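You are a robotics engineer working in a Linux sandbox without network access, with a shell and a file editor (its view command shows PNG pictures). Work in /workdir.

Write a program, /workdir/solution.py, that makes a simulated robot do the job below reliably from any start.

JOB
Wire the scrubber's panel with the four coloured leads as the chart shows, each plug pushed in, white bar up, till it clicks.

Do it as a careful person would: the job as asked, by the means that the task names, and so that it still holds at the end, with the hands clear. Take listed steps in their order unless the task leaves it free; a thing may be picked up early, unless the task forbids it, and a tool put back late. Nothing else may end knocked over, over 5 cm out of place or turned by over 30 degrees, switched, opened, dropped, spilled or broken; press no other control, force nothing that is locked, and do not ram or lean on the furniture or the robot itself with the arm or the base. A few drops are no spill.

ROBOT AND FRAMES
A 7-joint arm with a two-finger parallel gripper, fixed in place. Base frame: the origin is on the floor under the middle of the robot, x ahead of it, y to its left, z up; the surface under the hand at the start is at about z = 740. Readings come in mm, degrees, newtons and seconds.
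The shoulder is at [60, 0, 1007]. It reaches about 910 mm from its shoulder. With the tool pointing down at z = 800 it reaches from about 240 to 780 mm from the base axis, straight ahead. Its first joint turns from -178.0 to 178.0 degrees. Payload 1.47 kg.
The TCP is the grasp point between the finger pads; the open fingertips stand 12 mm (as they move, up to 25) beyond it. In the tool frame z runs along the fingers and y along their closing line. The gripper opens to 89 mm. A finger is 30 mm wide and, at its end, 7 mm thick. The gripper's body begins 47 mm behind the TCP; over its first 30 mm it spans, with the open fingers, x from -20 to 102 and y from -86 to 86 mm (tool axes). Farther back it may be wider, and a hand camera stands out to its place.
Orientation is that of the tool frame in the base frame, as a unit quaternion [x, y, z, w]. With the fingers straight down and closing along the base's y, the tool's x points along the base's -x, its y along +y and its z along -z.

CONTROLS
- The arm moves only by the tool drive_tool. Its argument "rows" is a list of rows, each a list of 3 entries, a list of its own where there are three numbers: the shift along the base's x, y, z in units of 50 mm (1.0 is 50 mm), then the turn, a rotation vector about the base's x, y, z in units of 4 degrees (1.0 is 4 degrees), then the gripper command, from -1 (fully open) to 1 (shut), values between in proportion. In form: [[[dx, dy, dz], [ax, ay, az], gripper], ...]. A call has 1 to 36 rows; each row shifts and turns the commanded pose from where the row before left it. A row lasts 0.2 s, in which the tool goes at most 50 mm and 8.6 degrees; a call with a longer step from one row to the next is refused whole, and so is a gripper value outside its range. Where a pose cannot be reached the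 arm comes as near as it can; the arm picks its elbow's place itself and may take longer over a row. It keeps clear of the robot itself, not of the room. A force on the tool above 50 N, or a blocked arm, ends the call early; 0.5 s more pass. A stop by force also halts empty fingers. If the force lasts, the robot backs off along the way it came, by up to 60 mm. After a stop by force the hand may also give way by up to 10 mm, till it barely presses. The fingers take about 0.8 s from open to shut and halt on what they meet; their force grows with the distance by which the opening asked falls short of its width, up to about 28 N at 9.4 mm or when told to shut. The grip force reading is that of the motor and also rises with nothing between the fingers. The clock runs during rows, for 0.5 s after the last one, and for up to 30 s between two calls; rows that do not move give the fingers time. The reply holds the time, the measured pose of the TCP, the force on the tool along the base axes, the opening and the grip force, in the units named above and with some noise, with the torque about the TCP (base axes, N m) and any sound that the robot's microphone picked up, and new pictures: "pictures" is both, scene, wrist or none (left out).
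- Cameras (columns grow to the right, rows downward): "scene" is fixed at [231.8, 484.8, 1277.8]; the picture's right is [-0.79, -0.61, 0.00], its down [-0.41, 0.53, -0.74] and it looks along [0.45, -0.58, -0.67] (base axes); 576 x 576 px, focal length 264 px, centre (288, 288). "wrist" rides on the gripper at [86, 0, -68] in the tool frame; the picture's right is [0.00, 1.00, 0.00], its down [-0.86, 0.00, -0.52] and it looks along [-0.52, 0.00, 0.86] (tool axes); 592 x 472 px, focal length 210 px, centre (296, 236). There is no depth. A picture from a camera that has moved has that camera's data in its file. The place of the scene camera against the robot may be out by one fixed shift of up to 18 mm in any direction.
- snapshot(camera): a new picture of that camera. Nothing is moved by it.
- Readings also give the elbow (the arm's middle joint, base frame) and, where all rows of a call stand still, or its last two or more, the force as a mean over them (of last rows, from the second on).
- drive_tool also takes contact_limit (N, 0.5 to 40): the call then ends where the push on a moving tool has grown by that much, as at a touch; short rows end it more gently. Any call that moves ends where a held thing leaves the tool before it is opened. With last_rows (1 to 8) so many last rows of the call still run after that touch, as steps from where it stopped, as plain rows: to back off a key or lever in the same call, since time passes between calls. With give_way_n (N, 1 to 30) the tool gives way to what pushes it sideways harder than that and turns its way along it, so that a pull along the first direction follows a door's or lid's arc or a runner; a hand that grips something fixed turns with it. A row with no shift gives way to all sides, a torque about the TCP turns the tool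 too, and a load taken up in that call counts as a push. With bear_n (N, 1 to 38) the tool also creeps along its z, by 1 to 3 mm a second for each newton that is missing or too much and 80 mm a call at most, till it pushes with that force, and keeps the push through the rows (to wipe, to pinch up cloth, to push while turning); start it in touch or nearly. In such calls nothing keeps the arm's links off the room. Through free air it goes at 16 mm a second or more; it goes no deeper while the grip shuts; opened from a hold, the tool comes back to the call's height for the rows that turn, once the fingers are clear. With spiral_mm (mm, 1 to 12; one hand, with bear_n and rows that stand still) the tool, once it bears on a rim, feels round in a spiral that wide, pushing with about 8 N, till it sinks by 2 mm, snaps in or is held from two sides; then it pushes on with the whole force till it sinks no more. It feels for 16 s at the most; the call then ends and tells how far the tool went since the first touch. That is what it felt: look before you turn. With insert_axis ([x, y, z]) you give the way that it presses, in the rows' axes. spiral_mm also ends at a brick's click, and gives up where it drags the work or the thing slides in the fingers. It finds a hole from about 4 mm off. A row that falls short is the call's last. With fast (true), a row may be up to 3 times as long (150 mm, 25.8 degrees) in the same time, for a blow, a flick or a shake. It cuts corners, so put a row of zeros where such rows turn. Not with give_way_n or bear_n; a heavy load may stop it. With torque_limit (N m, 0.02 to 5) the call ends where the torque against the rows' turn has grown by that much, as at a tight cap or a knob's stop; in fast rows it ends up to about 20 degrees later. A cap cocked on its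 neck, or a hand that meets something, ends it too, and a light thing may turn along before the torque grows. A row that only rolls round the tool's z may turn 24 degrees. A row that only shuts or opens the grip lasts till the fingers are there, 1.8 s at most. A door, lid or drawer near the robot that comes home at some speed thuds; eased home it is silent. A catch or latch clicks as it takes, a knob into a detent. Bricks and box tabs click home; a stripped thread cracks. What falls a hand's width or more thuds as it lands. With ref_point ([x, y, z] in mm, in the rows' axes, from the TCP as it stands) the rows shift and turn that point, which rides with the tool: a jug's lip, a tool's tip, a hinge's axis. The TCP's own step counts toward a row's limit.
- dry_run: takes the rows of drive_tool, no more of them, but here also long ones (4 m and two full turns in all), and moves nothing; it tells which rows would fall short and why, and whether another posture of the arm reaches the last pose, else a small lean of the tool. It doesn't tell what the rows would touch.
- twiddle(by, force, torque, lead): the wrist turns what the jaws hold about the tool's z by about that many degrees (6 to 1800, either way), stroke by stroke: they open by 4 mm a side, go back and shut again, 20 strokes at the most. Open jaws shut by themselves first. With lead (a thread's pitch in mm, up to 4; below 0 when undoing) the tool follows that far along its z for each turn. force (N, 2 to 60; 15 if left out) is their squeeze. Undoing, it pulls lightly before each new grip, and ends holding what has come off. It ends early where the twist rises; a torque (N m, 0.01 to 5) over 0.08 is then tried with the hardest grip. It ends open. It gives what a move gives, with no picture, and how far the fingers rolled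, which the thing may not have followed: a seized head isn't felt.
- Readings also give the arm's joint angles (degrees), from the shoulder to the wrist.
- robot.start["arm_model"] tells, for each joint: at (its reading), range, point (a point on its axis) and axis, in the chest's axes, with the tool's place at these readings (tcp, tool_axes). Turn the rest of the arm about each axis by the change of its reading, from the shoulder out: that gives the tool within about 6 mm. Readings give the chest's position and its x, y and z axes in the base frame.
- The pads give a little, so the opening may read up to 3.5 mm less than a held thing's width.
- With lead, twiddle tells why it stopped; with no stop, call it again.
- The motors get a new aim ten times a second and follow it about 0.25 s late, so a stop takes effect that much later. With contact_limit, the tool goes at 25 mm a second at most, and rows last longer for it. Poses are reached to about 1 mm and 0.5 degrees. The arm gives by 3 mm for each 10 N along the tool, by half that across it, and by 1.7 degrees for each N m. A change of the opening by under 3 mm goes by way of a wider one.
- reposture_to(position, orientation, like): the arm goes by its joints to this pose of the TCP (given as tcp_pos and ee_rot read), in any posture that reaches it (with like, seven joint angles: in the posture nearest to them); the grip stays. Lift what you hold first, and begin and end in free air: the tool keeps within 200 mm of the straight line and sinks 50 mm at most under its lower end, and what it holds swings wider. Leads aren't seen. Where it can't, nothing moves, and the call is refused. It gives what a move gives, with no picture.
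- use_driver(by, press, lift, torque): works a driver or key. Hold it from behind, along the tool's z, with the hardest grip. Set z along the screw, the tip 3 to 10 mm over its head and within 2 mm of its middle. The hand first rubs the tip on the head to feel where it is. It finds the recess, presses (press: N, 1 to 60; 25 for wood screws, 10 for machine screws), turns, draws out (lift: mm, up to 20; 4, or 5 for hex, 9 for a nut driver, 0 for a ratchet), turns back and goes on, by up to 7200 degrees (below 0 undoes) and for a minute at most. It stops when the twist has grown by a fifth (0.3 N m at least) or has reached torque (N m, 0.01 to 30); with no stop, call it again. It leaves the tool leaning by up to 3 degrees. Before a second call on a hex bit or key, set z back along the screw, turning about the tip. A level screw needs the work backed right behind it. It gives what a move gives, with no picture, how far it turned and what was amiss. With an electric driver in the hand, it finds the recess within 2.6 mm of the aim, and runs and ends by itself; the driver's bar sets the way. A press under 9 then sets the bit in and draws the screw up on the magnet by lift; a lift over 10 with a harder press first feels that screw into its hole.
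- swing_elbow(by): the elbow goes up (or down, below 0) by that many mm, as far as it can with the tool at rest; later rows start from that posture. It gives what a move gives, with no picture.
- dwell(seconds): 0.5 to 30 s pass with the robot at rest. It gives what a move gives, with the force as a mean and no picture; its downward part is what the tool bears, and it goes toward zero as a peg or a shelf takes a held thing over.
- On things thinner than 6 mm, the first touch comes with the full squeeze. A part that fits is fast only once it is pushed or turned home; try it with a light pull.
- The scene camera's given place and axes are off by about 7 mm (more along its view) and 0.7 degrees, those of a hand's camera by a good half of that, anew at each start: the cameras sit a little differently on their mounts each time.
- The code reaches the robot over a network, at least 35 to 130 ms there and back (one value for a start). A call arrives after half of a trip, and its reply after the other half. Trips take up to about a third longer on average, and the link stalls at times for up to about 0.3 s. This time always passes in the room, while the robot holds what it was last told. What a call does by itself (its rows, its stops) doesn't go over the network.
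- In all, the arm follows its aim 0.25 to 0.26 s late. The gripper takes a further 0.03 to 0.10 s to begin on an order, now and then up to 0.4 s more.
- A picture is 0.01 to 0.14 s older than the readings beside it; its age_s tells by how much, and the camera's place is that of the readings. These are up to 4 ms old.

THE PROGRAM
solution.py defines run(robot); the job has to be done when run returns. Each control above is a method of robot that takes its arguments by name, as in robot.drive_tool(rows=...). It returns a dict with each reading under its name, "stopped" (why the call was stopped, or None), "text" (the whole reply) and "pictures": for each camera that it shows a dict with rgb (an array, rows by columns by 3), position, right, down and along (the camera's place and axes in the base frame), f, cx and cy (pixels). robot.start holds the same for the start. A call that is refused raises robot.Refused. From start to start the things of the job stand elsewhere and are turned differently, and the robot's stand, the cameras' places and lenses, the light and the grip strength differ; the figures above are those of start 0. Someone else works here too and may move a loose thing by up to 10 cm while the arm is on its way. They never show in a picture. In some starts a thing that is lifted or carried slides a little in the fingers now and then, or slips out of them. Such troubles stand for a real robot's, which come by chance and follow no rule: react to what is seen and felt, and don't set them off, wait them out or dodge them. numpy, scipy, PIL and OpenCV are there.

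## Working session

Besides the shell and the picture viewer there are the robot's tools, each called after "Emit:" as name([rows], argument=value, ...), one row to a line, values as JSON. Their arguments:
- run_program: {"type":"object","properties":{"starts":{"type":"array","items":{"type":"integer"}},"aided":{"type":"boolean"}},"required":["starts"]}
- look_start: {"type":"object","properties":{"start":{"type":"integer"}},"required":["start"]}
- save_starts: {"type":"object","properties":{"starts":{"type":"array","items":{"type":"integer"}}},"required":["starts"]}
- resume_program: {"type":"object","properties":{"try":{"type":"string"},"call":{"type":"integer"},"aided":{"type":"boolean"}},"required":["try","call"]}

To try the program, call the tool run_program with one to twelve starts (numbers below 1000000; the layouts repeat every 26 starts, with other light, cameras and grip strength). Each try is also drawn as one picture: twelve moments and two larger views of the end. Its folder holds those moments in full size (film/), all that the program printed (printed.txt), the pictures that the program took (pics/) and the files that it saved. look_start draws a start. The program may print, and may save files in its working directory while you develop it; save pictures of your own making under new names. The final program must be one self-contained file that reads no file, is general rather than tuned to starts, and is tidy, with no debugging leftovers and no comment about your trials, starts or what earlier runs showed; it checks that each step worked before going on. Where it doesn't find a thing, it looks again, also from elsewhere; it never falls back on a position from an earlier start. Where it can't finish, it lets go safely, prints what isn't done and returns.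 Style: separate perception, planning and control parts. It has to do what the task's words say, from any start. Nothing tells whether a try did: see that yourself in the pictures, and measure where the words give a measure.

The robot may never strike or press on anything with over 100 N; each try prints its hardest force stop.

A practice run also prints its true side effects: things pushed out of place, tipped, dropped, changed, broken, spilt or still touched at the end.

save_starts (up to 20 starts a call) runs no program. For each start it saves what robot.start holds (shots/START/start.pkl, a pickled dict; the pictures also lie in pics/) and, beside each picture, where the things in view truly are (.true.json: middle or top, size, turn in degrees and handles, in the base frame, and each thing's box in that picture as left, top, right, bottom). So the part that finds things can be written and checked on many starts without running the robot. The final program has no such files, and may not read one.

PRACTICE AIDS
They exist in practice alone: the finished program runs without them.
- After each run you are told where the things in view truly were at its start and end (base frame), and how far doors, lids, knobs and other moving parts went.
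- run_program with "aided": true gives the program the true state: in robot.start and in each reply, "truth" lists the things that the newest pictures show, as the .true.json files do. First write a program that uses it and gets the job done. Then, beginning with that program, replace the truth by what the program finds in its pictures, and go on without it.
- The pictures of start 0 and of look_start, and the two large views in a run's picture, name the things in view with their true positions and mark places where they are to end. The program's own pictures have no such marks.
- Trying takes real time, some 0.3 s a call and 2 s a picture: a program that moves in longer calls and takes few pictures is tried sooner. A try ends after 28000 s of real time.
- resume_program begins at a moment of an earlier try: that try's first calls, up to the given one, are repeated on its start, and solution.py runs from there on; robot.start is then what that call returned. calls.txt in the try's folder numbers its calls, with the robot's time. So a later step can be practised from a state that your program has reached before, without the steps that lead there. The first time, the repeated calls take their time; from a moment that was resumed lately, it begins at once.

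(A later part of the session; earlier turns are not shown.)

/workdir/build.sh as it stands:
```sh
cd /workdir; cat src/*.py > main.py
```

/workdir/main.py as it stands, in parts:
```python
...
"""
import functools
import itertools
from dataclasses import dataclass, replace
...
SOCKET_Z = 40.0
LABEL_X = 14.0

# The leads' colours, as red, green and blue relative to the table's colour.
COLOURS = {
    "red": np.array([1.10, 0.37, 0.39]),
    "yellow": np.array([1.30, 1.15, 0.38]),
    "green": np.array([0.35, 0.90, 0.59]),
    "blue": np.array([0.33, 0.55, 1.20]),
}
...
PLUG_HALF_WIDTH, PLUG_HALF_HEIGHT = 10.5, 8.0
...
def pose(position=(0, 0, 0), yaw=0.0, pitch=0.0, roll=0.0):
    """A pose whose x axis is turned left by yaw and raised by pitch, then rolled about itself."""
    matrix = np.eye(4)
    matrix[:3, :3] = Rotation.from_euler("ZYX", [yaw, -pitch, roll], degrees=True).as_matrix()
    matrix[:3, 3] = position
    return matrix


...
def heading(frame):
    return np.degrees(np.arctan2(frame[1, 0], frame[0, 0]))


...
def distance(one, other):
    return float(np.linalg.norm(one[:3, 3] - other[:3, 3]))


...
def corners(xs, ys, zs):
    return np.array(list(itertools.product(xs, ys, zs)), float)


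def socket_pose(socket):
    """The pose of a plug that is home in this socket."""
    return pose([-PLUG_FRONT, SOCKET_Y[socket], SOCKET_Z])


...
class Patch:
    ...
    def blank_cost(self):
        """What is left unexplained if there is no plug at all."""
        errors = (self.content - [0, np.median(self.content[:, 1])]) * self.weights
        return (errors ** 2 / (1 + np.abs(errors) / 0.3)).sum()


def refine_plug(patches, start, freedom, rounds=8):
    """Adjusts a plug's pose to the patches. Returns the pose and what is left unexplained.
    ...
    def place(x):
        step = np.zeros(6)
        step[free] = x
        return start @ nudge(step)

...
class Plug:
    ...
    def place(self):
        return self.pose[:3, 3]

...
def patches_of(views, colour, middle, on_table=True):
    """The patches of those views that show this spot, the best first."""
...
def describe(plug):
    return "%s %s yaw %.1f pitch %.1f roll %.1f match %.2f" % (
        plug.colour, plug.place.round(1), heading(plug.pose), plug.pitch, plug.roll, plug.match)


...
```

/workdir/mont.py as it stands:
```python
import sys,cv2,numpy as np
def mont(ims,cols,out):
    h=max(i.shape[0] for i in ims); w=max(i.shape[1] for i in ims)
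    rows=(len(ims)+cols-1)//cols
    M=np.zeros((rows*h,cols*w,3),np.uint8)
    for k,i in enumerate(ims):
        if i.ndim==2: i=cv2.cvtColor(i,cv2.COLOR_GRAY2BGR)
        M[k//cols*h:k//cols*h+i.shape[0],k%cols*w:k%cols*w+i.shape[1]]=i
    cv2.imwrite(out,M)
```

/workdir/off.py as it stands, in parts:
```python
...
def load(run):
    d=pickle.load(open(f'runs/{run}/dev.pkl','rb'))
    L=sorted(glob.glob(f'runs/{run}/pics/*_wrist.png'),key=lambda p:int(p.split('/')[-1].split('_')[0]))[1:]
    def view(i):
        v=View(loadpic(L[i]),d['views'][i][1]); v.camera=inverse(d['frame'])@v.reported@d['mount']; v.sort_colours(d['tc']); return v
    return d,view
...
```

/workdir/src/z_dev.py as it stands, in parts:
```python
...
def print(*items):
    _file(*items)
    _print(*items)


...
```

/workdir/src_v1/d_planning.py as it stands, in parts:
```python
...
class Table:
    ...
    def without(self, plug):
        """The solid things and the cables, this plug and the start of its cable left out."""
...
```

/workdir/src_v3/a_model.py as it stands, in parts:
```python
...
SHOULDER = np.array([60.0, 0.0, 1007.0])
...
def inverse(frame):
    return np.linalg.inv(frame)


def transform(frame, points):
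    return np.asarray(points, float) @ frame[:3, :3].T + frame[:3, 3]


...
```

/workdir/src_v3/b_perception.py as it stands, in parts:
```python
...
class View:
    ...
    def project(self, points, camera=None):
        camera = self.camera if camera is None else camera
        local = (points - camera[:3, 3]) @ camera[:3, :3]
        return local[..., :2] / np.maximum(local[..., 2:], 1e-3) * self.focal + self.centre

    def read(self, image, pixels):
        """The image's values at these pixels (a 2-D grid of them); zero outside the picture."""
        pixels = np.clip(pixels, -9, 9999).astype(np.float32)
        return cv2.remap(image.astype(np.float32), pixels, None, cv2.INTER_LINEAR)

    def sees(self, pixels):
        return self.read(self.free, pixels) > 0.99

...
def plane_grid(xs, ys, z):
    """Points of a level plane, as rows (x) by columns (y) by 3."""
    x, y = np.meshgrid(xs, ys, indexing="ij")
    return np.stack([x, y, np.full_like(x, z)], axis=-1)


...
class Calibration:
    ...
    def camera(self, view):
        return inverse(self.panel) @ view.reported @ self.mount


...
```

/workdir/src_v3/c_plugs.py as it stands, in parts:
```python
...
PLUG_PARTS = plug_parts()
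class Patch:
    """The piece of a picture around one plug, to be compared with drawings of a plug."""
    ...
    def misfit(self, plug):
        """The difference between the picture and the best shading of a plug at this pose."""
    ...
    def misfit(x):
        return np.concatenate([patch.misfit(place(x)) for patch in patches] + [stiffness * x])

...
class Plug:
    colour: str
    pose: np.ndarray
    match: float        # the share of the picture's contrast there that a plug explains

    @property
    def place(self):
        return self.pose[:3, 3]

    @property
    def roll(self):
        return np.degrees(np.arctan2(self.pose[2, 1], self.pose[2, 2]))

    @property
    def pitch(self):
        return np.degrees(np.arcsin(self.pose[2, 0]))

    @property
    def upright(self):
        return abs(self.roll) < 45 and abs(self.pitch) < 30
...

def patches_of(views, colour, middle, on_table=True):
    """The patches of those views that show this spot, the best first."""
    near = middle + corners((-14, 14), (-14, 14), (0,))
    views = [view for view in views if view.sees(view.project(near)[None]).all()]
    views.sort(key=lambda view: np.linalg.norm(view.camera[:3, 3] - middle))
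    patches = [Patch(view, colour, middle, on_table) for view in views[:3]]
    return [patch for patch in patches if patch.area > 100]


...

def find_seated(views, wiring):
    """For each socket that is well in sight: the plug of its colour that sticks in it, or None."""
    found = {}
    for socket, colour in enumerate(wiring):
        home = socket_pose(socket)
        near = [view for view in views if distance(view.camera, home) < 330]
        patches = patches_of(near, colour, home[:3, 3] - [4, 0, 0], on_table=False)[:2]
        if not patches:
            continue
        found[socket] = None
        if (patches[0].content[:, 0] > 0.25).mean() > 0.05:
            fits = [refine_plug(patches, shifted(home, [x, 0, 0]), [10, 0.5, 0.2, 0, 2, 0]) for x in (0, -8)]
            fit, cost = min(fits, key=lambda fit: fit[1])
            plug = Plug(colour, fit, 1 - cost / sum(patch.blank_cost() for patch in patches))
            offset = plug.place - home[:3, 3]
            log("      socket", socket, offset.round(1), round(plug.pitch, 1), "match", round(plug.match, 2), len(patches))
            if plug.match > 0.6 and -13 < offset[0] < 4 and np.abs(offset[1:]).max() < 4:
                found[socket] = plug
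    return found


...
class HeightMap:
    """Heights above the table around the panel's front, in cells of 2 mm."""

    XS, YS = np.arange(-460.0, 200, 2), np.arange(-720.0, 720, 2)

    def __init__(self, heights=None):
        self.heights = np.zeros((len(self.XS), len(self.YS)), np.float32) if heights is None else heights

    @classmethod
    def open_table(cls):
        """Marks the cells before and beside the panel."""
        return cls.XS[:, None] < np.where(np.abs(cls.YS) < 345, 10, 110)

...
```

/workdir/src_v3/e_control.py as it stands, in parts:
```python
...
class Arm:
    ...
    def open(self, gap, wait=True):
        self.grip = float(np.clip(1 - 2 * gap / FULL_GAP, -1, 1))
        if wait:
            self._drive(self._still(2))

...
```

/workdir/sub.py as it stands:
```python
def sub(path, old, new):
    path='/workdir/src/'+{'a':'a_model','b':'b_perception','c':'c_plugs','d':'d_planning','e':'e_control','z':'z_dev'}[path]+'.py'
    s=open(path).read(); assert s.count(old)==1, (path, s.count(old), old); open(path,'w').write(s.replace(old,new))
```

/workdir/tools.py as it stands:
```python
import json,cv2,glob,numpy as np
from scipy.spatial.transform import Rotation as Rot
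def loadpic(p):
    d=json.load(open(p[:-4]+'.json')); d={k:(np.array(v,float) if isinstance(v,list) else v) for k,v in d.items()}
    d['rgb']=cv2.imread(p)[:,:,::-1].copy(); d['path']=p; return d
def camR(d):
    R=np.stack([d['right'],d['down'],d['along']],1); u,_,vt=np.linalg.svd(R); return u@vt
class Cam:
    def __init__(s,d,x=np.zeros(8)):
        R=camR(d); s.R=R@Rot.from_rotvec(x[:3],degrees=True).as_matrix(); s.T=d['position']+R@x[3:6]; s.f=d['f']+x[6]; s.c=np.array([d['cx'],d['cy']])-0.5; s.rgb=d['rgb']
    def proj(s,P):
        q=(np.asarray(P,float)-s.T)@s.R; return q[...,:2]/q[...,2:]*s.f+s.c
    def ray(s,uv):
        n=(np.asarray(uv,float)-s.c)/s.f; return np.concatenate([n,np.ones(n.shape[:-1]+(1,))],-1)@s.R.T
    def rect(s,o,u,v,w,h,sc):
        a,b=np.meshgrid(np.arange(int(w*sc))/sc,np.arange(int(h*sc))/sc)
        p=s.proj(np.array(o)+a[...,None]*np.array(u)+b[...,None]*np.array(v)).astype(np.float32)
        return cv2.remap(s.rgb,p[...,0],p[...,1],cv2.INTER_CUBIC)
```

View /workdir/v/b.png

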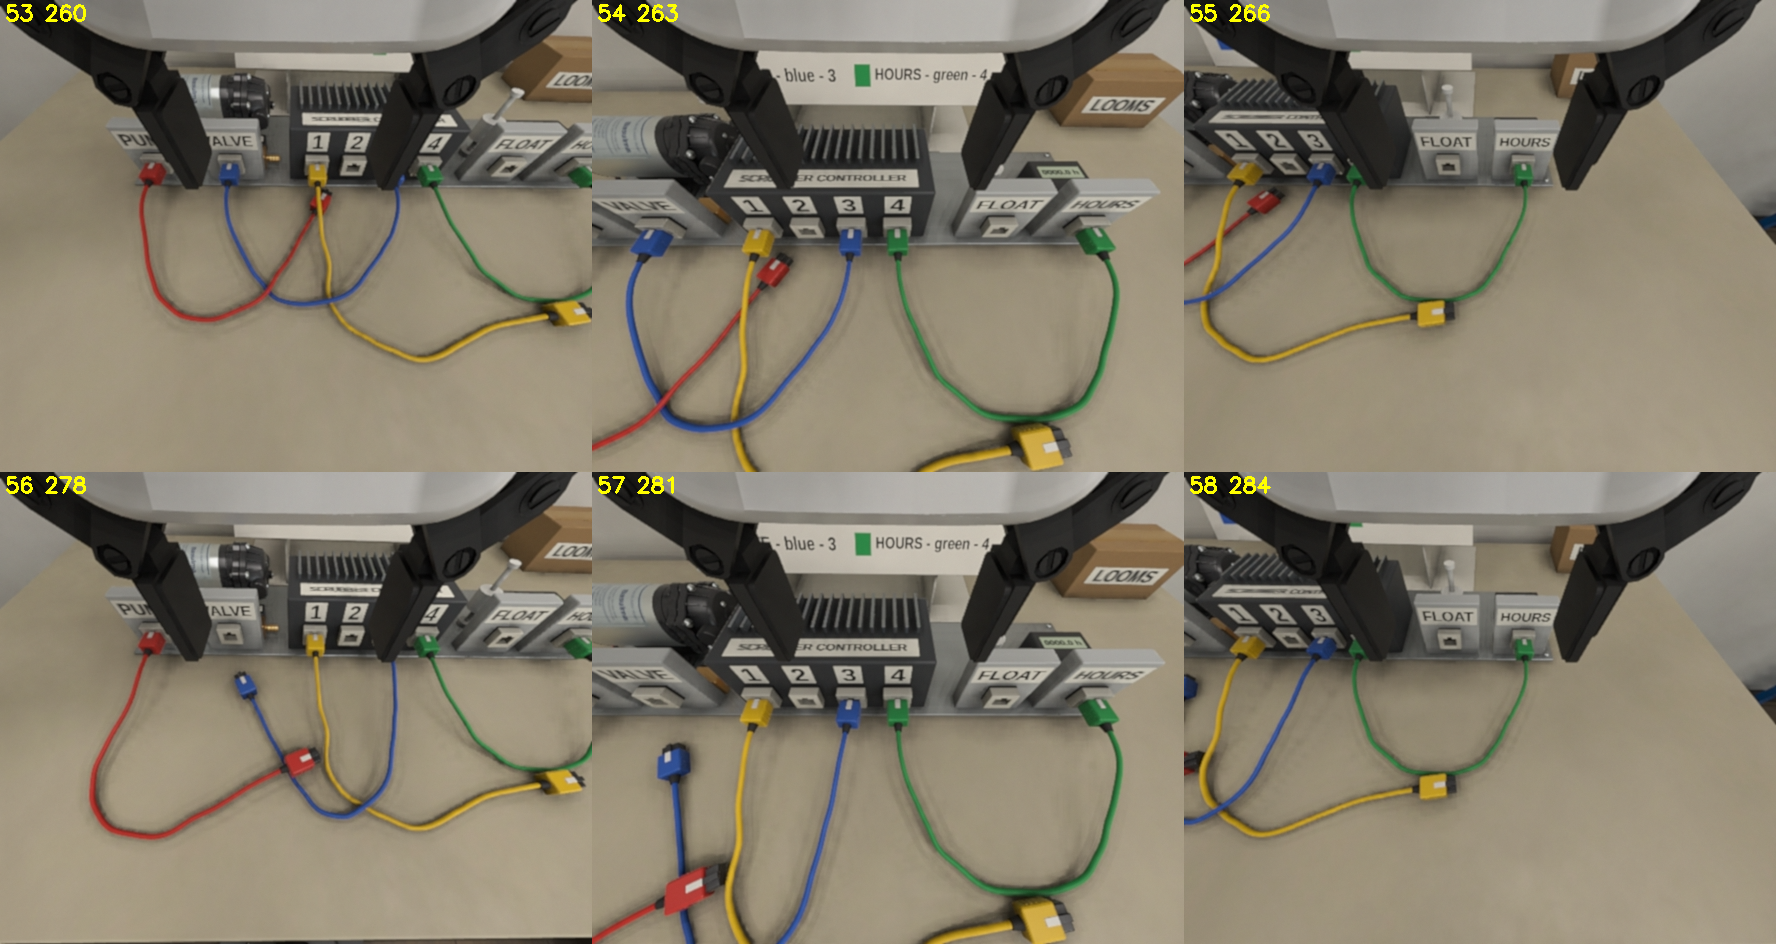

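View /workdir/v/a.png

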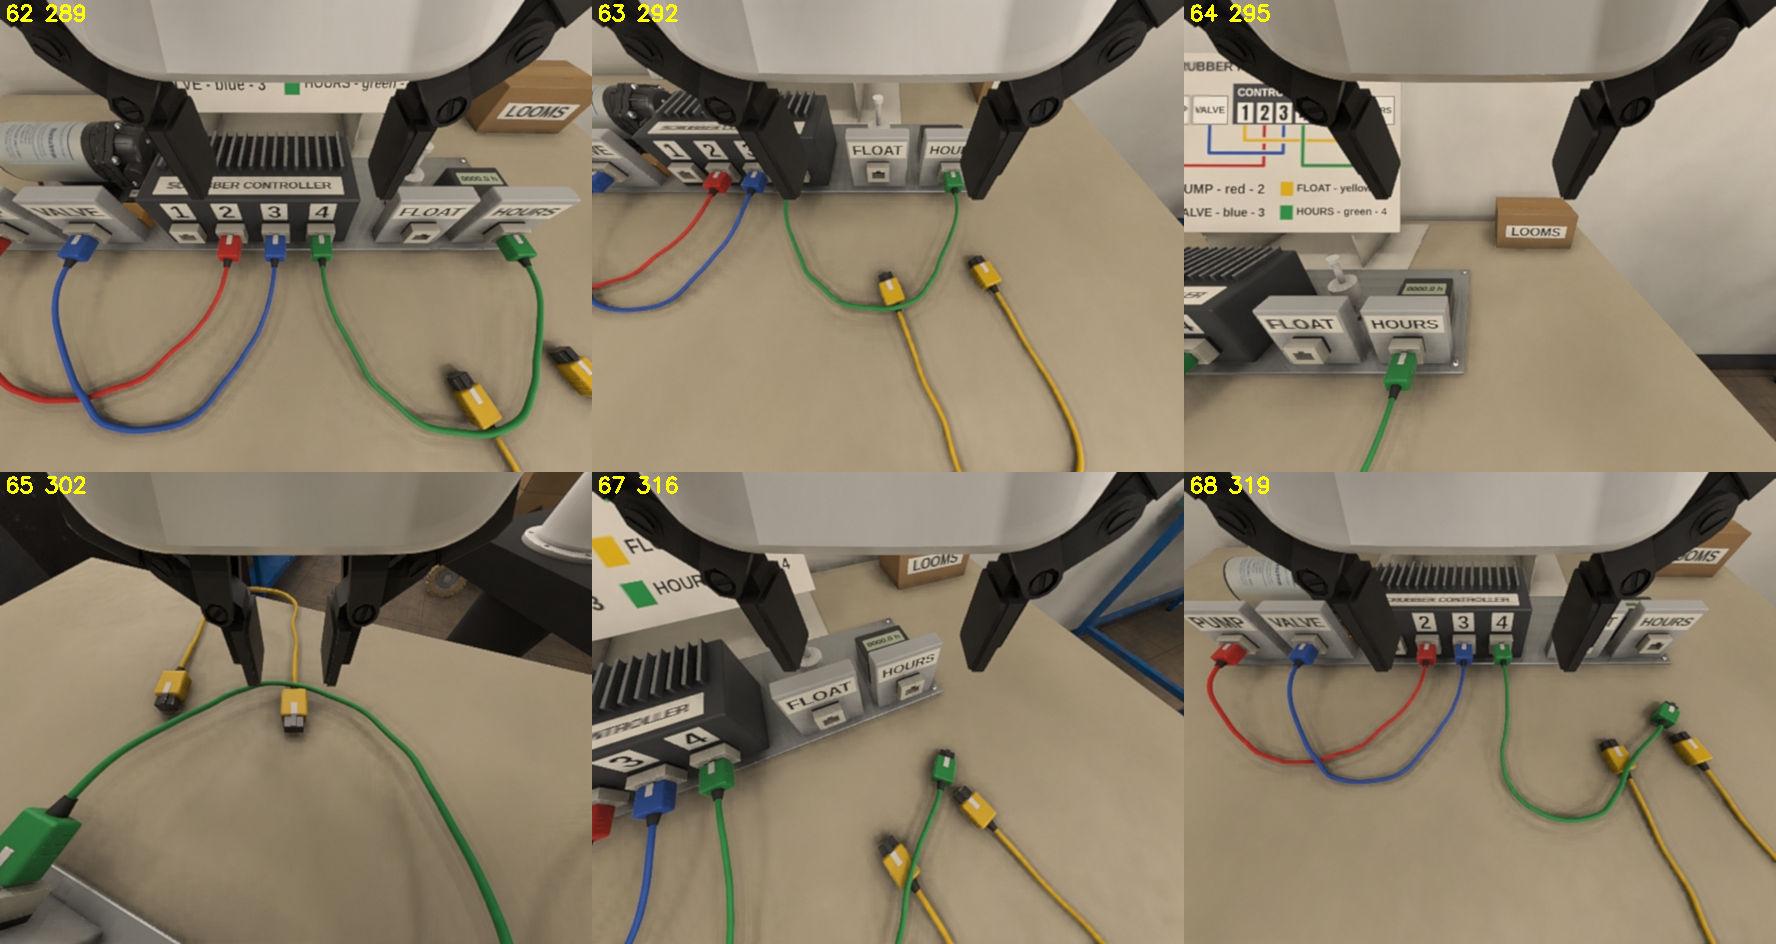

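```bash
cd /workdir && cat src/b_perception.py | sed -n 1,75p; python3 - <<'P'
import glob,json,numpy as np
f=sorted(glob.glob('/workdir/shots/0/**/*.true.json',recursive=True)); print(f)
d=json.load(open(f[0])); print(type(d), json.dumps(d)[:1500])
P
nproc
```

```text
# ======================================================================================
# Perception
# ======================================================================================

class View:
    """A picture of the hand's camera, with the camera's pose in some frame."""

    def __init__(self, picture, gap):
        axes = np.stack([picture["right"], picture["down"], picture["along"]], axis=1)
        left, _, right = np.linalg.svd(axes)
        self.reported = np.eye(4)
        self.reported[:3, :3], self.reported[:3, 3] = left @ right, picture["position"]
        self.camera = self.reported
        self.focal = float(picture["f"])
        self.centre = np.array([picture["cx"], picture["cy"]]) - 0.5
        self.rgb = np.asarray(picture["rgb"], np.float32)
        self.grey = self.rgb.mean(axis=2)
        self.free = self._beside_hand(gap)
        self.tint = self.leads = None

    def _beside_hand(self, gap):
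        """Marks the pixels that the hand itself does not cover."""
        hand = pose(CAMERA_IN_HAND) @ np.array(
            [[0, 0.857, 0.515, 0], [1, 0, 0, 0], [0, 0.515, -0.857, 0], [0, 0, 0, 1]])
        covered = np.zeros(self.grey.shape, np.uint8)
        for box in finger_boxes(gap) + [((-20, 20), (-86, 86), (42, 60))]:
            outline = self.project(corners(*box), hand).astype(np.int32)
            cv2.fillConvexPoly(covered, cv2.convexHull(outline), 1)
        covered[int(self.centre[1] + 0.75 * self.focal):] = 1
        return cv2.dilate(covered, np.ones((17, 17), np.uint8)) == 0

    def project(self, points, camera=None):
        camera = self.camera if camera is None else camera
        local = (points - camera[:3, 3]) @ camera[:3, :3]
        return local[..., :2] / np.maximum(local[..., 2:], 1e-3) * self.focal + self.centre

    def read(self, image, pixels):
        """The image's values at these pixels (a 2-D grid of them); zero outside the picture."""
        pixels = np.clip(pixels, -9, 9999).astype(np.float32)
        return cv2.remap(image.astype(np.float32), pixels, None, cv2.INTER_LINEAR)

    def sees(self, pixels):
        return self.read(self.free, pixels) > 0.99

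    def sort_colours(self, table_colour):
        """Sets the picture relative to the table's colour and marks each lead's pixels."""
        self.tint = self.rgb / table_colour.astype(np.float32)
        smooth = cv2.GaussianBlur(self.tint, (0, 0), 0.7)
        level = smooth.mean(axis=2)
        chroma = smooth - level[..., None]
        strength = np.linalg.norm(chroma, axis=2) + 1e-6
        self.leads = {}
        for name, colour in COLOURS.items():
            hue = colour - colour.mean()
            likeness = chroma @ (hue / np.linalg.norm(hue)).astype(np.float32) / strength
            vivid = strength > 0.5 * np.linalg.norm(hue) / colour.mean() * level
            self.leads[name] = (likeness > 0.94) & vivid & (strength > 0.11)


def plane_grid(xs, ys, z):
    """Points of a level plane, as rows (x) by columns (y) by 3."""
    x, y = np.meshgrid(xs, ys, indexing="ij")
    return np.stack([x, y, np.full_like(x, z)], axis=-1)


# ---- The panel -----------------------------------------------------------------------

def panel_pattern():
    """Points of the panel (x, y, z) that look light (+1) or dark (-1)."""
    points = []
    for y in SOCKET_Y:
        points += [(7, y - 6, 52, 1), (7, y + 6, 52, 1), (0, y, 41, -1), (0, y, 30, 1)]
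        if abs(y) < 100:
['/workdir/shots/0/pics/000_scene.true.json', '/workdir/shots/0/pics/000_wrist.true.json']
<class 'dict'> {"time_s": 0.0, "things": [{"name": "red lead", "centre": [372.0, 116.0, 743.0], "corners": [[347.0, 181.0, 742.0], [309.0, 115.0, 742.0], [411.0, 17.0, 748.0], [476.0, 98.0, 748.0]], "top_z": 748.0, "box": [303, 313, 362, 376]}, {"name": "red plug", "centre": [494.0, 84.0, 748.0], "size": [16.0, 22.0, 46.0], "yaw": 145.0, "tilt": 90, "foot_top_z": [740.0, 756.0], "box": [297, 306, 307, 320]}, {"name": "red plug", "centre": [429.0, 3.0, 748.0], "size": [16.0, 22.0, 46.0], "yaw": 146.0, "tilt": 90, "foot_top_z": [740.0, 756.0], "box": [333, 300, 345, 314]}, {"name": "blue lead", "centre": [369.0, 279.0, 743.0], "corners": [[312.0, 322.0, 742.0], [306.0, 252.0, 742.0], [454.0, 216.0, 748.0], [466.0, 319.0, 748.0]], "top_z": 748.0, "box": [246, 355, 331, 440]}, {"name": "blue plug", "centre": [489.0, 316.0, 748.0], "size": [16.0, 22.0, 46.0], "yaw": 173.0, "tilt": 90, "foot_top_z": [740.0, 756.0], "box": [230, 369, 248, 388]}, {"name": "blue plug", "centre": [477.0, 213.0, 748.0], "size": [16.0, 22.0, 46.0], "yaw": 178.0, "tilt": 90, "foot_top_z": [740.0, 756.0], "box": [266, 341, 283, 357]}, {"name": "yellow lead", "centre": [413.0, -197.0, 743.0], "corners": [[501.0, -139.0, 748.0], [353.0, -160.0, 742.0], [359.0, -241.0, 742.0], [508.0, -243.0, 748.0]], "top_z": 748.0, "box": [341, 255, 399, 290]}, {"name": "yellow plug", "centre": [524.0, -138.0, 748.0], "size": [16.0, 22.0, 46.0], "yaw": -179.0, "tilt": 90, "foot_top_z": [740.0, 756.0], "box": [327, 264, 342, 274]}, {"name"
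2
```

```bash
cd /workdir && sh build.sh && cat > flat.py <<'P'
import sys,glob,pickle
from off import *
import main
main._file=lambda *a:None
out=[]
for run in sorted(glob.glob('runs/014_start*'))[int(sys.argv[1])::2]:
    run=run[5:]; d,view=load(run); seen=[]
    for k,s in enumerate(d['surveys']):
        todo=[Plug(*p) for p in s['loose'] if p[2]>0.7 and abs(p[1][1,3])<500]
        todo=[p for p in todo if (p.tilt!=0 or abs(p.pitch)>5 or (k==0 and p.colour=='red')) and p.upright and not any(q.colour==p.colour and distance(q.pose,p.pose)<3 for q in seen)]
        if not todo: continue
        S=[view(i) for i in range(s['first'],s['last']+1)]
        for p in todo:
            seen.append(p)
            P=patches_of(S,p.colour,p.place); blank=sum(x.blank_cost() for x in P)
            free,c1=refine_plug(P,p.pose,[15,15,15,40,40,40])
            fl,c0=refine_plug(P,pose([*p.place[:2],8.3],heading(p.pose)),[15,15,0.6,0,0,40])
            print(run[9:],k,describe(Plug(p.colour,free,1-c1/blank)),'n',len(P),'ratio %.2f'%(c0/c1),flush=True)
P
(python3 flat.py 0 > f0.txt &  python3 flat.py 1 > f1.txt; wait); cat f0.txt f1.txt | sort -t'o' -k1,1 | awk '{print $NF, $0}' | sort -n | cut -d' ' -f2- | sed 's/  */ /g'
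```

```text
Traceback (most recent call last):
  File "/workdir/flat.py", line 18, in <module>
    print(run[9:],k,describe(Plug(p.colour,free,1-c1/blank)),'n',len(P),'ratio %.2f'%(c0/c1),flush=True)
    ~~~~~^^^^^^^^^^^^^^^^^^^^^^^^^^^^^^^^^^^^^^^^^^^^^^^^^^^^^^^^^^^^^^^^^^^^^^^^^^^^^^^^^^^^^^^^^^^^^^^
TypeError: print() got an unexpected keyword argument 'flush'
Traceback (most recent call last):
  File "/workdir/flat.py", line 18, in <module>
    print(run[9:],k,describe(Plug(p.colour,free,1-c1/blank)),'n',len(P),'ratio %.2f'%(c0/c1),flush=True)
    ~~~~~^^^^^^^^^^^^^^^^^^^^^^^^^^^^^^^^^^^^^^^^^^^^^^^^^^^^^^^^^^^^^^^^^^^^^^^^^^^^^^^^^^^^^^^^^^^^^^^
TypeError: print() got an unexpected keyword argument 'flush'
```

```bash
cd /workdir && sed -i 's/,flush=True//' flat.py && (python3 flat.py 0 > f0.txt &  python3 flat.py 1 > f1.txt; wait); cat f0.txt f1.txt | awk '{print $NF, $0}' | sort -n | cut -d' ' -f2- | sed 's/  */ /g; s/start//; s/match/m/; s/pitch/p/; s/roll/r/; s/yaw [-0-9.]* //; s/ratio//'
```

```text
11 4 yellow [-197.1 -209.5 8.5] p -0.4 r 12.2 m 0.81 n 2  0.89
2 9 red [-61.5 287.4 8.9] p 2.4 r 7.2 m 0.85 n 3  0.90
12 8 yellow [-148.3 -203. 9.1] p 0.5 r 9.3 m 0.82 n 2  0.96
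6 0 yellow [-154.3 -118.6 9.2] p 2.5 r 7.6 m 0.85 n 2  0.96
1 0 red [-96.9 149. 8. ] p 0.6 r 4.6 m 0.88 n 3  0.97
12 11 yellow [-186. -187.2 8.6] p -5.0 r 4.3 m 0.83 n 2  0.98
2 0 red [-75.3 71.7 8.5] p -0.1 r 2.9 m 0.89 n 3  0.98
12 0 red [-77.2 38.9 8.4] p 0.2 r 1.8 m 0.88 n 3  0.99
2 0 red [-112.3 169. 8.6] p 0.2 r 2.4 m 0.89 n 3  0.99
2 0 yellow [ -58.2 -248. 7.9] p -0.2 r 6.9 m 0.86 n 3  0.99
8 0 red [-108.2 76.9 8.1] p -0.8 r 6.6 m 0.88 n 3  0.99
8 10 yellow [ -69.3 -156.7 8.1] p 0.0 r 9.9 m 0.86 n 3  0.99
9 0 red [-109.2 166.1 8.3] p 0.7 r 2.6 m 0.87 n 3  0.99
1 0 red [-48.1 56.8 8.2] p 0.8 r 0.5 m 0.88 n 3  1.00
10 0 red [-71.5 28.9 8.1] p 0.5 r 3.1 m 0.87 n 3  1.00
10 0 red [-78.5 132.5 8. ] p 0.1 r 0.9 m 0.86 n 3  1.00
11 0 red [-22.6 27.9 9.3] p 2.2 r 0.1 m 0.82 n 2  1.00
12 0 red [-62. 122.3 8.1] p -0.3 r 3.1 m 0.89 n 3  1.00
12 10 green [-104.8 -251.7 8.5] p -0.4 r 10.8 m 0.88 n 3  1.00
14 0 blue [-21.2 295.5 8.2] p 0.3 r 6.4 m 0.81 n 3  1.00
14 0 red [-25.4 3.9 8.1] p 0.3 r 3.0 m 0.82 n 3  1.00
3 0 red [-130.4 61.1 8.3] p 0.2 r 0.9 m 0.87 n 3  1.00
3 0 red [-84.1 154.5 8.2] p -0.1 r 5.2 m 0.88 n 3  1.00
5 0 red [-67.7 48.6 7.9] p 0.5 r 1.8 m 0.90 n 3  1.00
5 0 red [-88. 150.7 8.5] p 0.2 r 1.0 m 0.88 n 3  1.00
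6 0 red [-66.3 181. 8.1] p 0.4 r 1.5 m 0.88 n 3  1.00
7 0 red [-44.4 72.3 8.1] p 0.7 r 1.2 m 0.88 n 3  1.00
7 0 red [-85.3 167.9 8.1] p 0.2 r 1.7 m 0.88 n 3  1.00
8 0 red [-53.5 164.9 8.4] p 0.9 r 1.1 m 0.87 n 3  1.00
9 0 red [-112.9 61.9 8.3] p -0.1 r 1.6 m 0.85 n 3  1.00
10 6 green [ -21.7 -112.5 8.8] p 3.6 r 6.3 m 0.84 n 2  1.01
11 1 yellow [ -99.1 -179.6 7.8] p -1.6 r 5.8 m 0.85 n 3  1.01
14 0 red [-37.5 106.8 7.9] p 0.7 r -0.8 m 0.87 n 2  1.01
3 2 blue [-84.5 237.7 7.9] p 0.0 r 6.2 m 0.88 n 3  1.01
6 0 red [-65.1 77.1 8.1] p 0.7 r 3.8 m 0.89 n 3  1.01
11 0 red [-70.9 118.9 7.8] p 0.6 r -0.8 m 0.89 n 3  1.02
12 5 blue [-193.5 284.7 7.9] p -5.9 r 4.3 m 0.91 n 1  1.02
2 0 blue [-100.1 367.6 8.3] p 0.9 r 6.4 m 0.91 n 2  1.02
3 34 blue [-101. 83. 9.1] p -2.5 r 6.1 m 0.88 n 3  1.02
10 0 yellow [-131.9 -230.9 8.8] p -1.0 r 7.4 m 0.85 n 2  1.03
11 1 green [-138.1 58.5 7.4] p -1.6 r 9.6 m 0.82 n 3  1.04
3 35 blue [-99.9 102.5 8.3] p -6.0 r 2.1 m 0.89 n 3  1.06
6 2 yellow [-157.5 -114.7 18.4] p 1.4 r 5.4 m 0.86 n 1  1.07
5 11 green [ -17.1 -292.8 9.9] p -7.2 r 2.5 m 0.83 n 3  1.08
5 10 green [ -61.9 -292.2 9. ] p -6.7 r 0.8 m 0.91 n 2  1.11
12 14 yellow [-117.7 -157.4 9.5] p -5.9 r 0.3 m 0.87 n 3  1.14
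5 9 green [ -58.3 -298.9 9.3] p -7.1 r 1.5 m 0.91 n 3  1.16
6 10 yellow [-264.1 -151.7 20. ] p -0.7 r 7.6 m 0.85 n 1  1.16
7 1 blue [-41.5 236.1 20.3] p 4.9 r 6.8 m 0.90 n 1  1.16
12 13 yellow [-229. -123.6 22.3] p 0.8 r 10.7 m 0.87 n 1  1.22
12 8 green [ -91.9 -284.3 9.7] p -8.2 r 3.7 m 0.81 n 3  1.22
6 12 yellow [ -70. -159.8 9.3] p -7.3 r 2.4 m 0.89 n 3  1.23
2 8 green [-122.1 47.1 10.7] p -7.5 r -1.6 m 0.91 n 3  1.24
8 6 red [-209.5 42.8 20.1] p -7.3 r 10.0 m 0.91 n 1  1.24
11 15 yellow [ -56.3 -163.3 10. ] p -7.3 r 1.8 m 0.84 n 3  1.26
9 4 yellow [ -69.5 -152.3 10.6] p -12.7 r 5.3 m 0.82 n 3  1.27
11 8 red [-163.4 95.6 12.6] p -7.8 r 0.6 m 0.88 n 2  1.31
8 8 blue [-240.9 118.4 17.7] p -2.1 r 4.0 m 0.92 n 1  1.31
8 5 red [-223.9 56.2 17.3] p -8.1 r 10.9 m 0.90 n 1  1.34
8 5 blue [-225.7 177.7 10.7] p -10.8 r 3.7 m 0.92 n 1  1.37
6 2 blue [-158.5 280.1 11.8] p -5.0 r -8.2 m 0.89 n 2  1.42
1 11 yellow [-92.2 -49.7 11. ] p -11.1 r 1.9 m 0.89 n 3  1.46
1 12 yellow [-78.6 -61.7 11.7] p -13.6 r 4.8 m 0.87 n 3  1.54
1 13 yellow [-74.2 -69.4 12.5] p -14.2 r 5.6 m 0.85 n 3  1.55
2 9 green [-126.1 64. 12.9] p -7.3 r -15.0 m 0.89 n 3  1.86
14 4 green [-62.1 90.2 47. ] p -1.7 r -40.4 m 0.85 n 3  4.74
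14 3 green [-62.3 90.4 47.5] p -0.8 r -40.8 m 0.89 n 3  7.68
```

```bash
cd /workdir && cat > ortho.py <<'P'
import sys
from off import *
from mont import mont
ims=[]
for run in sys.argv[1:]:
    d,view=load(run)
    xs=np.arange(300,-560,-2.0); ys=np.arange(820,-820,-2.0); g=plane_grid(xs,ys,0)
    acc=np.zeros(g.shape); w=np.zeros(g.shape[:2])
    for i in range(0,len(d['views']),max(1,len(d['views'])//50)):
        v=view(i); px=v.project(g); ok=v.sees(px)&(((g-v.camera[:3,3])@v.camera[:3,2])>10)
        k=ok*(200/np.linalg.norm(g-v.camera[:3,3],axis=2))**4*(v.camera[2,3]>150)
        acc+=k[...,None]*v.read(v.rgb,px); w+=k
    im=(acc/(w[...,None]+1e-12)).astype(np.uint8)[...,::-1].copy()
    for x in range(-500,300,100): cv2.line(im,(0,(300-x)//2),(820,(300-x)//2),(255,255,255),1); cv2.putText(im,str(x),(2,(300-x)//2),0,0.4,(0,255,255))
    for y in range(-800,801,200): cv2.line(im,((820-y)//2,0),((820-y)//2,430),(255,255,255),1); cv2.putText(im,str(y),((820-y)//2,12),0,0.4,(0,255,255))
    s=transform(inverse(d['frame']),SHOULDER); print(run,s.round())
    ims.append(im)
mont(ims,2,'v/a.png')
P
python3 ortho.py 014_start3 014_start7 014_start12 014_start14 014_start8 014_start1
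```

```text
014_start3 [-631.  110.  268.]
014_start7 [-582.  158.  268.]
014_start12 [-632.  109.  267.]
014_start14 [-515.  199.  266.]
014_start8 [-632.   57.  267.]
014_start1 [-515.  201.  268.]
```

View /workdir/v/a.png

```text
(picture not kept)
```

```bash
cd /workdir && diff -q src src_v3; cat > ch1.py <<'P'
from sub import sub
sub('a','import functools\n','import copy\nimport functools\n')
sub('a','''LABEL_X = 14.0
''','''LABEL_X = 14.0
TABLE_FRONT, TABLE_HALF_WIDTH = -300.0, 615.0
''')
sub('b','''    def sort_colours(self, table_colour):''','''    def without(self, solids):
        """The same view with these convex solids, each given by its corners, left out."""
        view, free = copy.copy(self), self.free.astype(np.uint8)
        for solid in solids:
            cv2.fillConvexPoly(free, cv2.convexHull(np.clip(self.project(solid), -999, 1999).astype(np.int32)), 0)
        view.free = free > 0
        return view

    def sort_colours(self, table_colour):''')

s=open('src/c_plugs.py').read()
a=s.index('def patches_of('); b=s.index('def find_seated(')
s=s[:a]+'''def patches_of(views, colour, middle, on_table=True, others=()):
    """The patches of those views that show this spot, the best first, with other plugs left out."""
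    near = middle + corners((-14, 14), (-14, 14), (0,))
    views = [view for view in views if view.sees(view.project(near)[None]).all()]
    views.sort(key=lambda view: np.linalg.norm(view.camera[:3, 3] - middle))
    patches = [Patch(view.without(bulk_of(others)), colour, middle, on_table) for view in views[:3]]
    return [patch for patch in patches if patch.area > 100]


def bulk_of(plugs):
    """Convex solids that hide plugs at these poses."""
    return [transform(plug, 1.15 * PLUG_PARTS[part]) for plug in plugs for part in ("body", "nose", "boot")]


def freedom_for(patches):
    """One view cannot tell a plug's height."""
    return [15, 15, 15, 40, 40, 40] if len(patches) > 1 else [15, 15, 1, 5, 5, 40]


def fit_plug(patches, colour, start):
    """The plug that explains the patches best; it lies flat unless they clearly say otherwise."""
    fit, cost = refine_plug(patches, start, freedom_for(patches))
    if fit[2, 2] > 0.95 and fit[2, 3] < 2 * PLUG_HALF_HEIGHT:
        flat, flat_cost = refine_plug(patches, pose([*fit[:2, 3], PLUG_HALF_HEIGHT], heading(fit)), [15, 15, 0.6, 0, 0, 40])
        if flat_cost < (1.1 if len(patches) > 1 else 1.3) * cost:
            fit, cost = flat, flat_cost
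    return Plug(colour, fit, 1 - cost / sum(patch.blank_cost() for patch in patches))


def measure_plug(views, colour, middle, known=(), others=()):
    """Fits a plug, lying any way up, to what the views show around this spot.

    A plug that the last look showed there is tried first, as it may not have moved.
    """
    patches = patches_of(views, colour, middle, others=others)
    if len(patches) < (2 if middle[2] > PLUG_HALF_WIDTH + 2 else 1):
        return None
    for plug in known:
        if plug.colour == colour and plug.match > 0.8 and np.linalg.norm(plug.place - middle) < 12:
            again = fit_plug(patches, colour, plug.pose)
            if again.match > max(0.8, plug.match - 0.04) and np.allclose(again.pose[:3, :3], plug.pose[:3, :3], atol=0.1):
                return again
    guesses = []
    for roll in (0, 90, -90, 180) + (45, -45) * int(middle[2] > PLUG_HALF_WIDTH + 2):
        height = PLUG_HALF_WIDTH if abs(roll) == 90 else PLUG_HALF_HEIGHT
        poses = [pose([*middle[:2], max(height, middle[2])], yaw, 0, roll) for yaw in range(0, 360, 20)]
        start = min(poses, key=lambda guess: (patches[0].misfit(guess) ** 2).sum())
        guesses += [start] if roll else [start, start @ pose(yaw=180)]
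    rough = [refine_plug(patches[:2], guess, freedom_for(patches), rounds=3) for guess in guesses]
    rough.sort(key=lambda fit: fit[1])
    close = [fit[0] for fit in rough[:3] if fit[1] < 1.3 * rough[0][1]]
    return max((fit_plug(patches, colour, guess) for guess in close), key=lambda plug: plug.match)


def coloured_blobs(views, colour, height):
    """Places at this height over the table where this colour is as thick as a plug, the plainest first.

    Each comes with the step from it to either end of its blob.
    """
    grid = plane_grid(HeightMap.XS, HeightMap.YS, height)
    disc = cv2.getStructuringElement(cv2.MORPH_ELLIPSE, (11, 11)).astype(np.float32)
    total, weight = np.zeros(grid.shape[:2]), np.zeros(grid.shape[:2])
    for view in views:
        pixels, eye = view.project(grid), view.camera[:3, 3]
        behind = eye + (grid - eye) * eye[2] / (eye[2] - height)
        nearness = (200 / np.linalg.norm(grid - eye, axis=2)) ** 6
        nearness *= cv2.filter2D(view.read(view.free, pixels), -1, disc / disc.sum()) > 0.7
        nearness *= (behind[..., 0] > TABLE_FRONT) & (np.abs(behind[..., 1]) < TABLE_HALF_WIDTH)
        total += nearness * cv2.filter2D(view.read(view.leads[colour] & view.free, pixels), -1, disc / disc.sum())
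        weight += nearness
    thickness = cv2.GaussianBlur(total / (weight + 1e-4), (0, 0), 2.0) * HeightMap.open_table()
    thick, blobs = grid[thickness > 0.36], []
    while thickness.max() > 0.36 and len(blobs) < 5:
        row, column = np.unravel_index(thickness.argmax(), thickness.shape)
        blobs.append((grid[row, column], thick[np.linalg.norm(thick - grid[row, column], axis=1) < 55]))
        cv2.circle(thickness, (int(column), int(row)), 10, 0, -1)
    return blobs


def measure_pair(views, colour, blob):
    """Fits two plugs that lie side by side to a blob, each with the other one left out."""
    middle = blob.mean(axis=0)
    _, spread, axes = np.linalg.svd(blob - middle, full_matrices=False)
    step = axes[0] * max(10.0, 0.9 * spread[0] / np.sqrt(len(blob)))
    places, plugs = [middle + step, middle - step], [None, Plug(colour, pose(middle - step), 0.0)]
    for index in (0, 1, 0):
        plugs[index] = measure_plug(views, colour, places[index], others=[plugs[1 - index].pose])
        if plugs[index] is None:
            return []
        places[index] = plugs[index].place
    return plugs if distance(plugs[0].pose, plugs[1].pose) > 14 else []


def find_plugs(views, colour, count, seated, known=()):
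    """Up to count loose plugs of this colour: on the table, or else hanging on cables above it."""
    views = [view.without(bulk_of(socket_pose(socket) for socket in seated)) for view in views]
    found = []
    for height in (PLUG_HALF_HEIGHT, 24.0, 42.0):
        for index, (spot, blob) in enumerate(coloured_blobs(views, colour, height)):
            sure = [plug for plug in found if plug.match > 0.74]
            if len(sure) >= count:
                return sure[:count]
            if any(np.linalg.norm((plug.place - spot)[:2]) < 12 + 0.7 * abs(plug.place[2] - height) for plug in sure):
                continue
            plugs = [measure_plug(views, colour, spot, known)]
            if count > 1 and not sure and not index and plugs[0] and plugs[0].match < 0.74:
                plugs += measure_pair(views, colour, blob)
            for plug in plugs:
                if plug and plug.match > 0.4 and plug.place[2] > 4:
                    rivals = [other for other in found if distance(plug.pose, other.pose) < 14 + 10 * other.vague]
                    if all(plug.match > other.match for other in rivals):
                        found = sorted([other for other in found if other not in rivals] + [plug], key=lambda p: -p.match)
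    return found[:count]


'''+s[b:]
open('src/c_plugs.py','w').write(s)
sub('c','''    @property
    def roll(self):''','''    @property
    def vague(self):
        """Whether little more than its place is known."""
        return self.match < 0.66

    @property
    def roll(self):''')
sub('c','np.arange(-460.0, 200, 2), np.arange(-720.0, 720, 2)','np.arange(-400.0, 200, 2), np.arange(-620.0, 620, 2)')
P
python3 ch1.py && sh build.sh && cat > refind.py <<'P'
import sys
from off import *
import main
main._file=lambda *a:None
for arg in sys.argv[1:]:
    run,ks=arg.split(':'); d,view=load(run)
    for k in map(int,ks.split(',')):
        s=d['surveys'][k]; S=[view(i) for i in range(s['first'],s['last']+1)]; W=d['wiring']; seated=s['seated']
        known=[Plug(*p) for p in d['surveys'][k-1]['loose']] if k else []
        for col in COLOURS:
            n=sum(w==col and j not in seated for j,w in enumerate(W))
            was=[Plug(*p) for p in s['loose'] if p[0]==col]
            if n and (len(was)<n or min(p.match for p in was)<0.75):
                t=time.time(); now=find_plugs(S,col,n,seated,known)
                print(run,k,'%.1fs'%(time.time()-t)); [print('   ',describe(p)) for p in now]
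P
(python3 refind.py 014_start14:3,4,5,8,14,15 > f0.txt & python3 refind.py 014_start3:5,6,8,10 014_start7:3,4,8 > f1.txt; wait); cat f0.txt f1.txt
```

```text
Files src/z_dev.py and src_v3/z_dev.py differ
014_start14 3 20.3s
    red [-66.6 148.8   8.4] yaw 17.4 pitch 0.0 roll 0.0 match 0.87
    red [-65.8 119.2   8.6] yaw 44.5 pitch 0.0 roll 0.0 match 0.80
014_start14 4 17.5s
    red [-66.2 148.7   7.9] yaw 16.5 pitch 0.0 roll 0.0 match 0.87
    red [-65.7 119.2   8.5] yaw 44.5 pitch 0.0 roll 0.0 match 0.83
014_start14 5 13.8s
    red [-66.5 148.6   8. ] yaw 16.5 pitch 0.0 roll 0.0 match 0.87
    red [-65.8 119.1   8.5] yaw 44.2 pitch 0.0 roll 0.0 match 0.84
014_start14 8 17.5s
    red [-66.1 148.4   7.7] yaw 16.5 pitch 0.0 roll 0.0 match 0.88
    red [-65.5 118.9   8.2] yaw 44.4 pitch 0.0 roll 0.0 match 0.88
014_start14 14 15.2s
    red [-66.1 148.6   7.5] yaw 16.7 pitch 0.0 roll 0.0 match 0.88
    red [-65.5 119.    8.1] yaw 44.7 pitch 0.0 roll 0.0 match 0.86
014_start14 15 13.5s
    red [-66.2 148.5   7.8] yaw 16.4 pitch 0.0 roll 0.0 match 0.88
    red [-65.6 119.    8.3] yaw 44.8 pitch 0.0 roll 0.0 match 0.87
014_start3 5 65.8s
    blue [-87.  239.1  23. ] yaw 25.5 pitch 4.7 roll -4.9 match 0.78
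    blue [-78.  217.7   8.3] yaw -21.9 pitch 0.0 roll 0.0 match 0.78
014_start3 6 63.8s
    blue [-78.3 217.6   8.4] yaw -21.8 pitch 0.0 roll 0.0 match 0.86
    blue [-87.5 238.4  23.5] yaw 25.2 pitch 6.1 roll -6.9 match 0.72
014_start3 8 27.5s
    blue [-53.  210.5   8.5] yaw 9.1 pitch 0.0 roll 0.0 match 0.88
    blue [-82.6 224.1  12.1] yaw 62.1 pitch -3.4 roll -168.8 match 0.52
014_start3 10 36.0s
    blue [-53.5 210.4   7.9] yaw 8.9 pitch 0.0 roll 0.0 match 0.89
    blue [-79.6 230.5   8.7] yaw 62.4 pitch 0.0 roll 0.0 match 0.60
014_start7 3 25.3s
    blue [-38.4 238.1  25.2] yaw 42.8 pitch 8.6 roll 6.1 match 0.61
    blue [-64.8 232.6   8.6] yaw -2.0 pitch 0.0 roll 0.0 match 0.57
014_start7 4 28.4s
    blue [-42.  230.5  24.5] yaw 61.0 pitch 1.4 roll 4.6 match 0.76
    blue [-60.6 227.2   9.2] yaw 20.2 pitch -0.4 roll -95.8 match 0.64
014_start7 8 33.4s
    blue [-42.2 230.4  24.4] yaw 61.2 pitch 0.8 roll 5.4 match 0.77
    blue [-60.9 227.    9. ] yaw 19.8 pitch -0.7 roll -94.5 match 0.64
```

```bash
cd /workdir && cat > ch2.py <<'P'
from sub import sub
sub('c','''            plugs = [measure_plug(views, colour, spot, known)]
''','''            plugs = [measure_plug(views, colour, spot, known, [plug.pose for plug in sure])]
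''')
sub('c','''    return found[:count]


def find_seated''','''    found = found[:count]
    if len(found) == 2 and distance(found[0].pose, found[1].pose) < 60:
        for index, plug in enumerate(found):
            patches = patches_of(views, colour, plug.place, others=[found[1 - index].pose])
            found[index] = fit_plug(patches, colour, plug.pose) if patches else plug
    return found


def find_seated''')
P
python3 ch2.py && sh build.sh && export OMP_NUM_THREADS=1 OPENBLAS_NUM_THREADS=1 && (python3 refind.py 014_start7:3,4 > f0.txt & python3 refind.py 014_start3:8,10,6 > f1.txt; wait); cat f0.txt f1.txt; cat > crop.py <<'P'
# crop.py run survey x y z : crops around a place in all views of the survey
import sys
from off import *
from mont import mont
ims=[]
for arg in sys.argv[1:]:
    run,k,xyz=arg.split(':'); d,view=load(run); s=d['surveys'][int(k)]; p=np.array(eval(xyz),float)
    S=[view(i) for i in range(s['first'],s['last']+1)]; S=[v for v in S if v.sees(v.project(p[None])[None]).all()]
    S.sort(key=lambda v:np.linalg.norm(v.camera[:3,3]-p))
    for v in S[:3]:
        u=v.project(p); im=cv2.getRectSubPix(v.rgb,(110,110),(float(u[0]),float(u[1])))[::-1,::-1,::-1]
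        ims.append(cv2.resize(im.astype(np.uint8),None,fx=4,fy=4,interpolation=cv2.INTER_CUBIC))
mont(ims,3,'v/a.png')
P
python3 crop.py 014_start7:4:-50,228,15 014_start3:8:-70,220,10
```

```text
014_start7 3 27.6s
    blue [-39.4 237.7  28. ] yaw 42.3 pitch 5.5 roll 4.2 match 0.87
    blue [-65.5 232.6   8.4] yaw -1.8 pitch 0.0 roll 0.0 match 0.71
014_start7 4 24.7s
    blue [-42.  230.5  24.5] yaw 60.9 pitch 1.1 roll 4.4 match 0.77
    blue [-59.2 226.9   9.2] yaw 18.2 pitch 0.7 roll -179.8 match 0.70
014_start3 8 29.8s
    blue [-53.  210.5   8.6] yaw 9.2 pitch 0.0 roll 0.0 match 0.88
    blue [-79.1 230.7  10.2] yaw 63.8 pitch 0.0 roll 0.0 match 0.75
014_start3 10 35.9s
    blue [-53.5 210.4   7.9] yaw 8.9 pitch 0.0 roll 0.0 match 0.89
    blue [-79.6 230.3   9.1] yaw 62.2 pitch 0.0 roll 0.0 match 0.72
014_start3 6 46.6s
    blue [-78.3 217.6   8.4] yaw -21.8 pitch 0.0 roll 0.0 match 0.86
    blue [-87.5 238.4  23.5] yaw 25.2 pitch 6.1 roll -6.9 match 0.85
```

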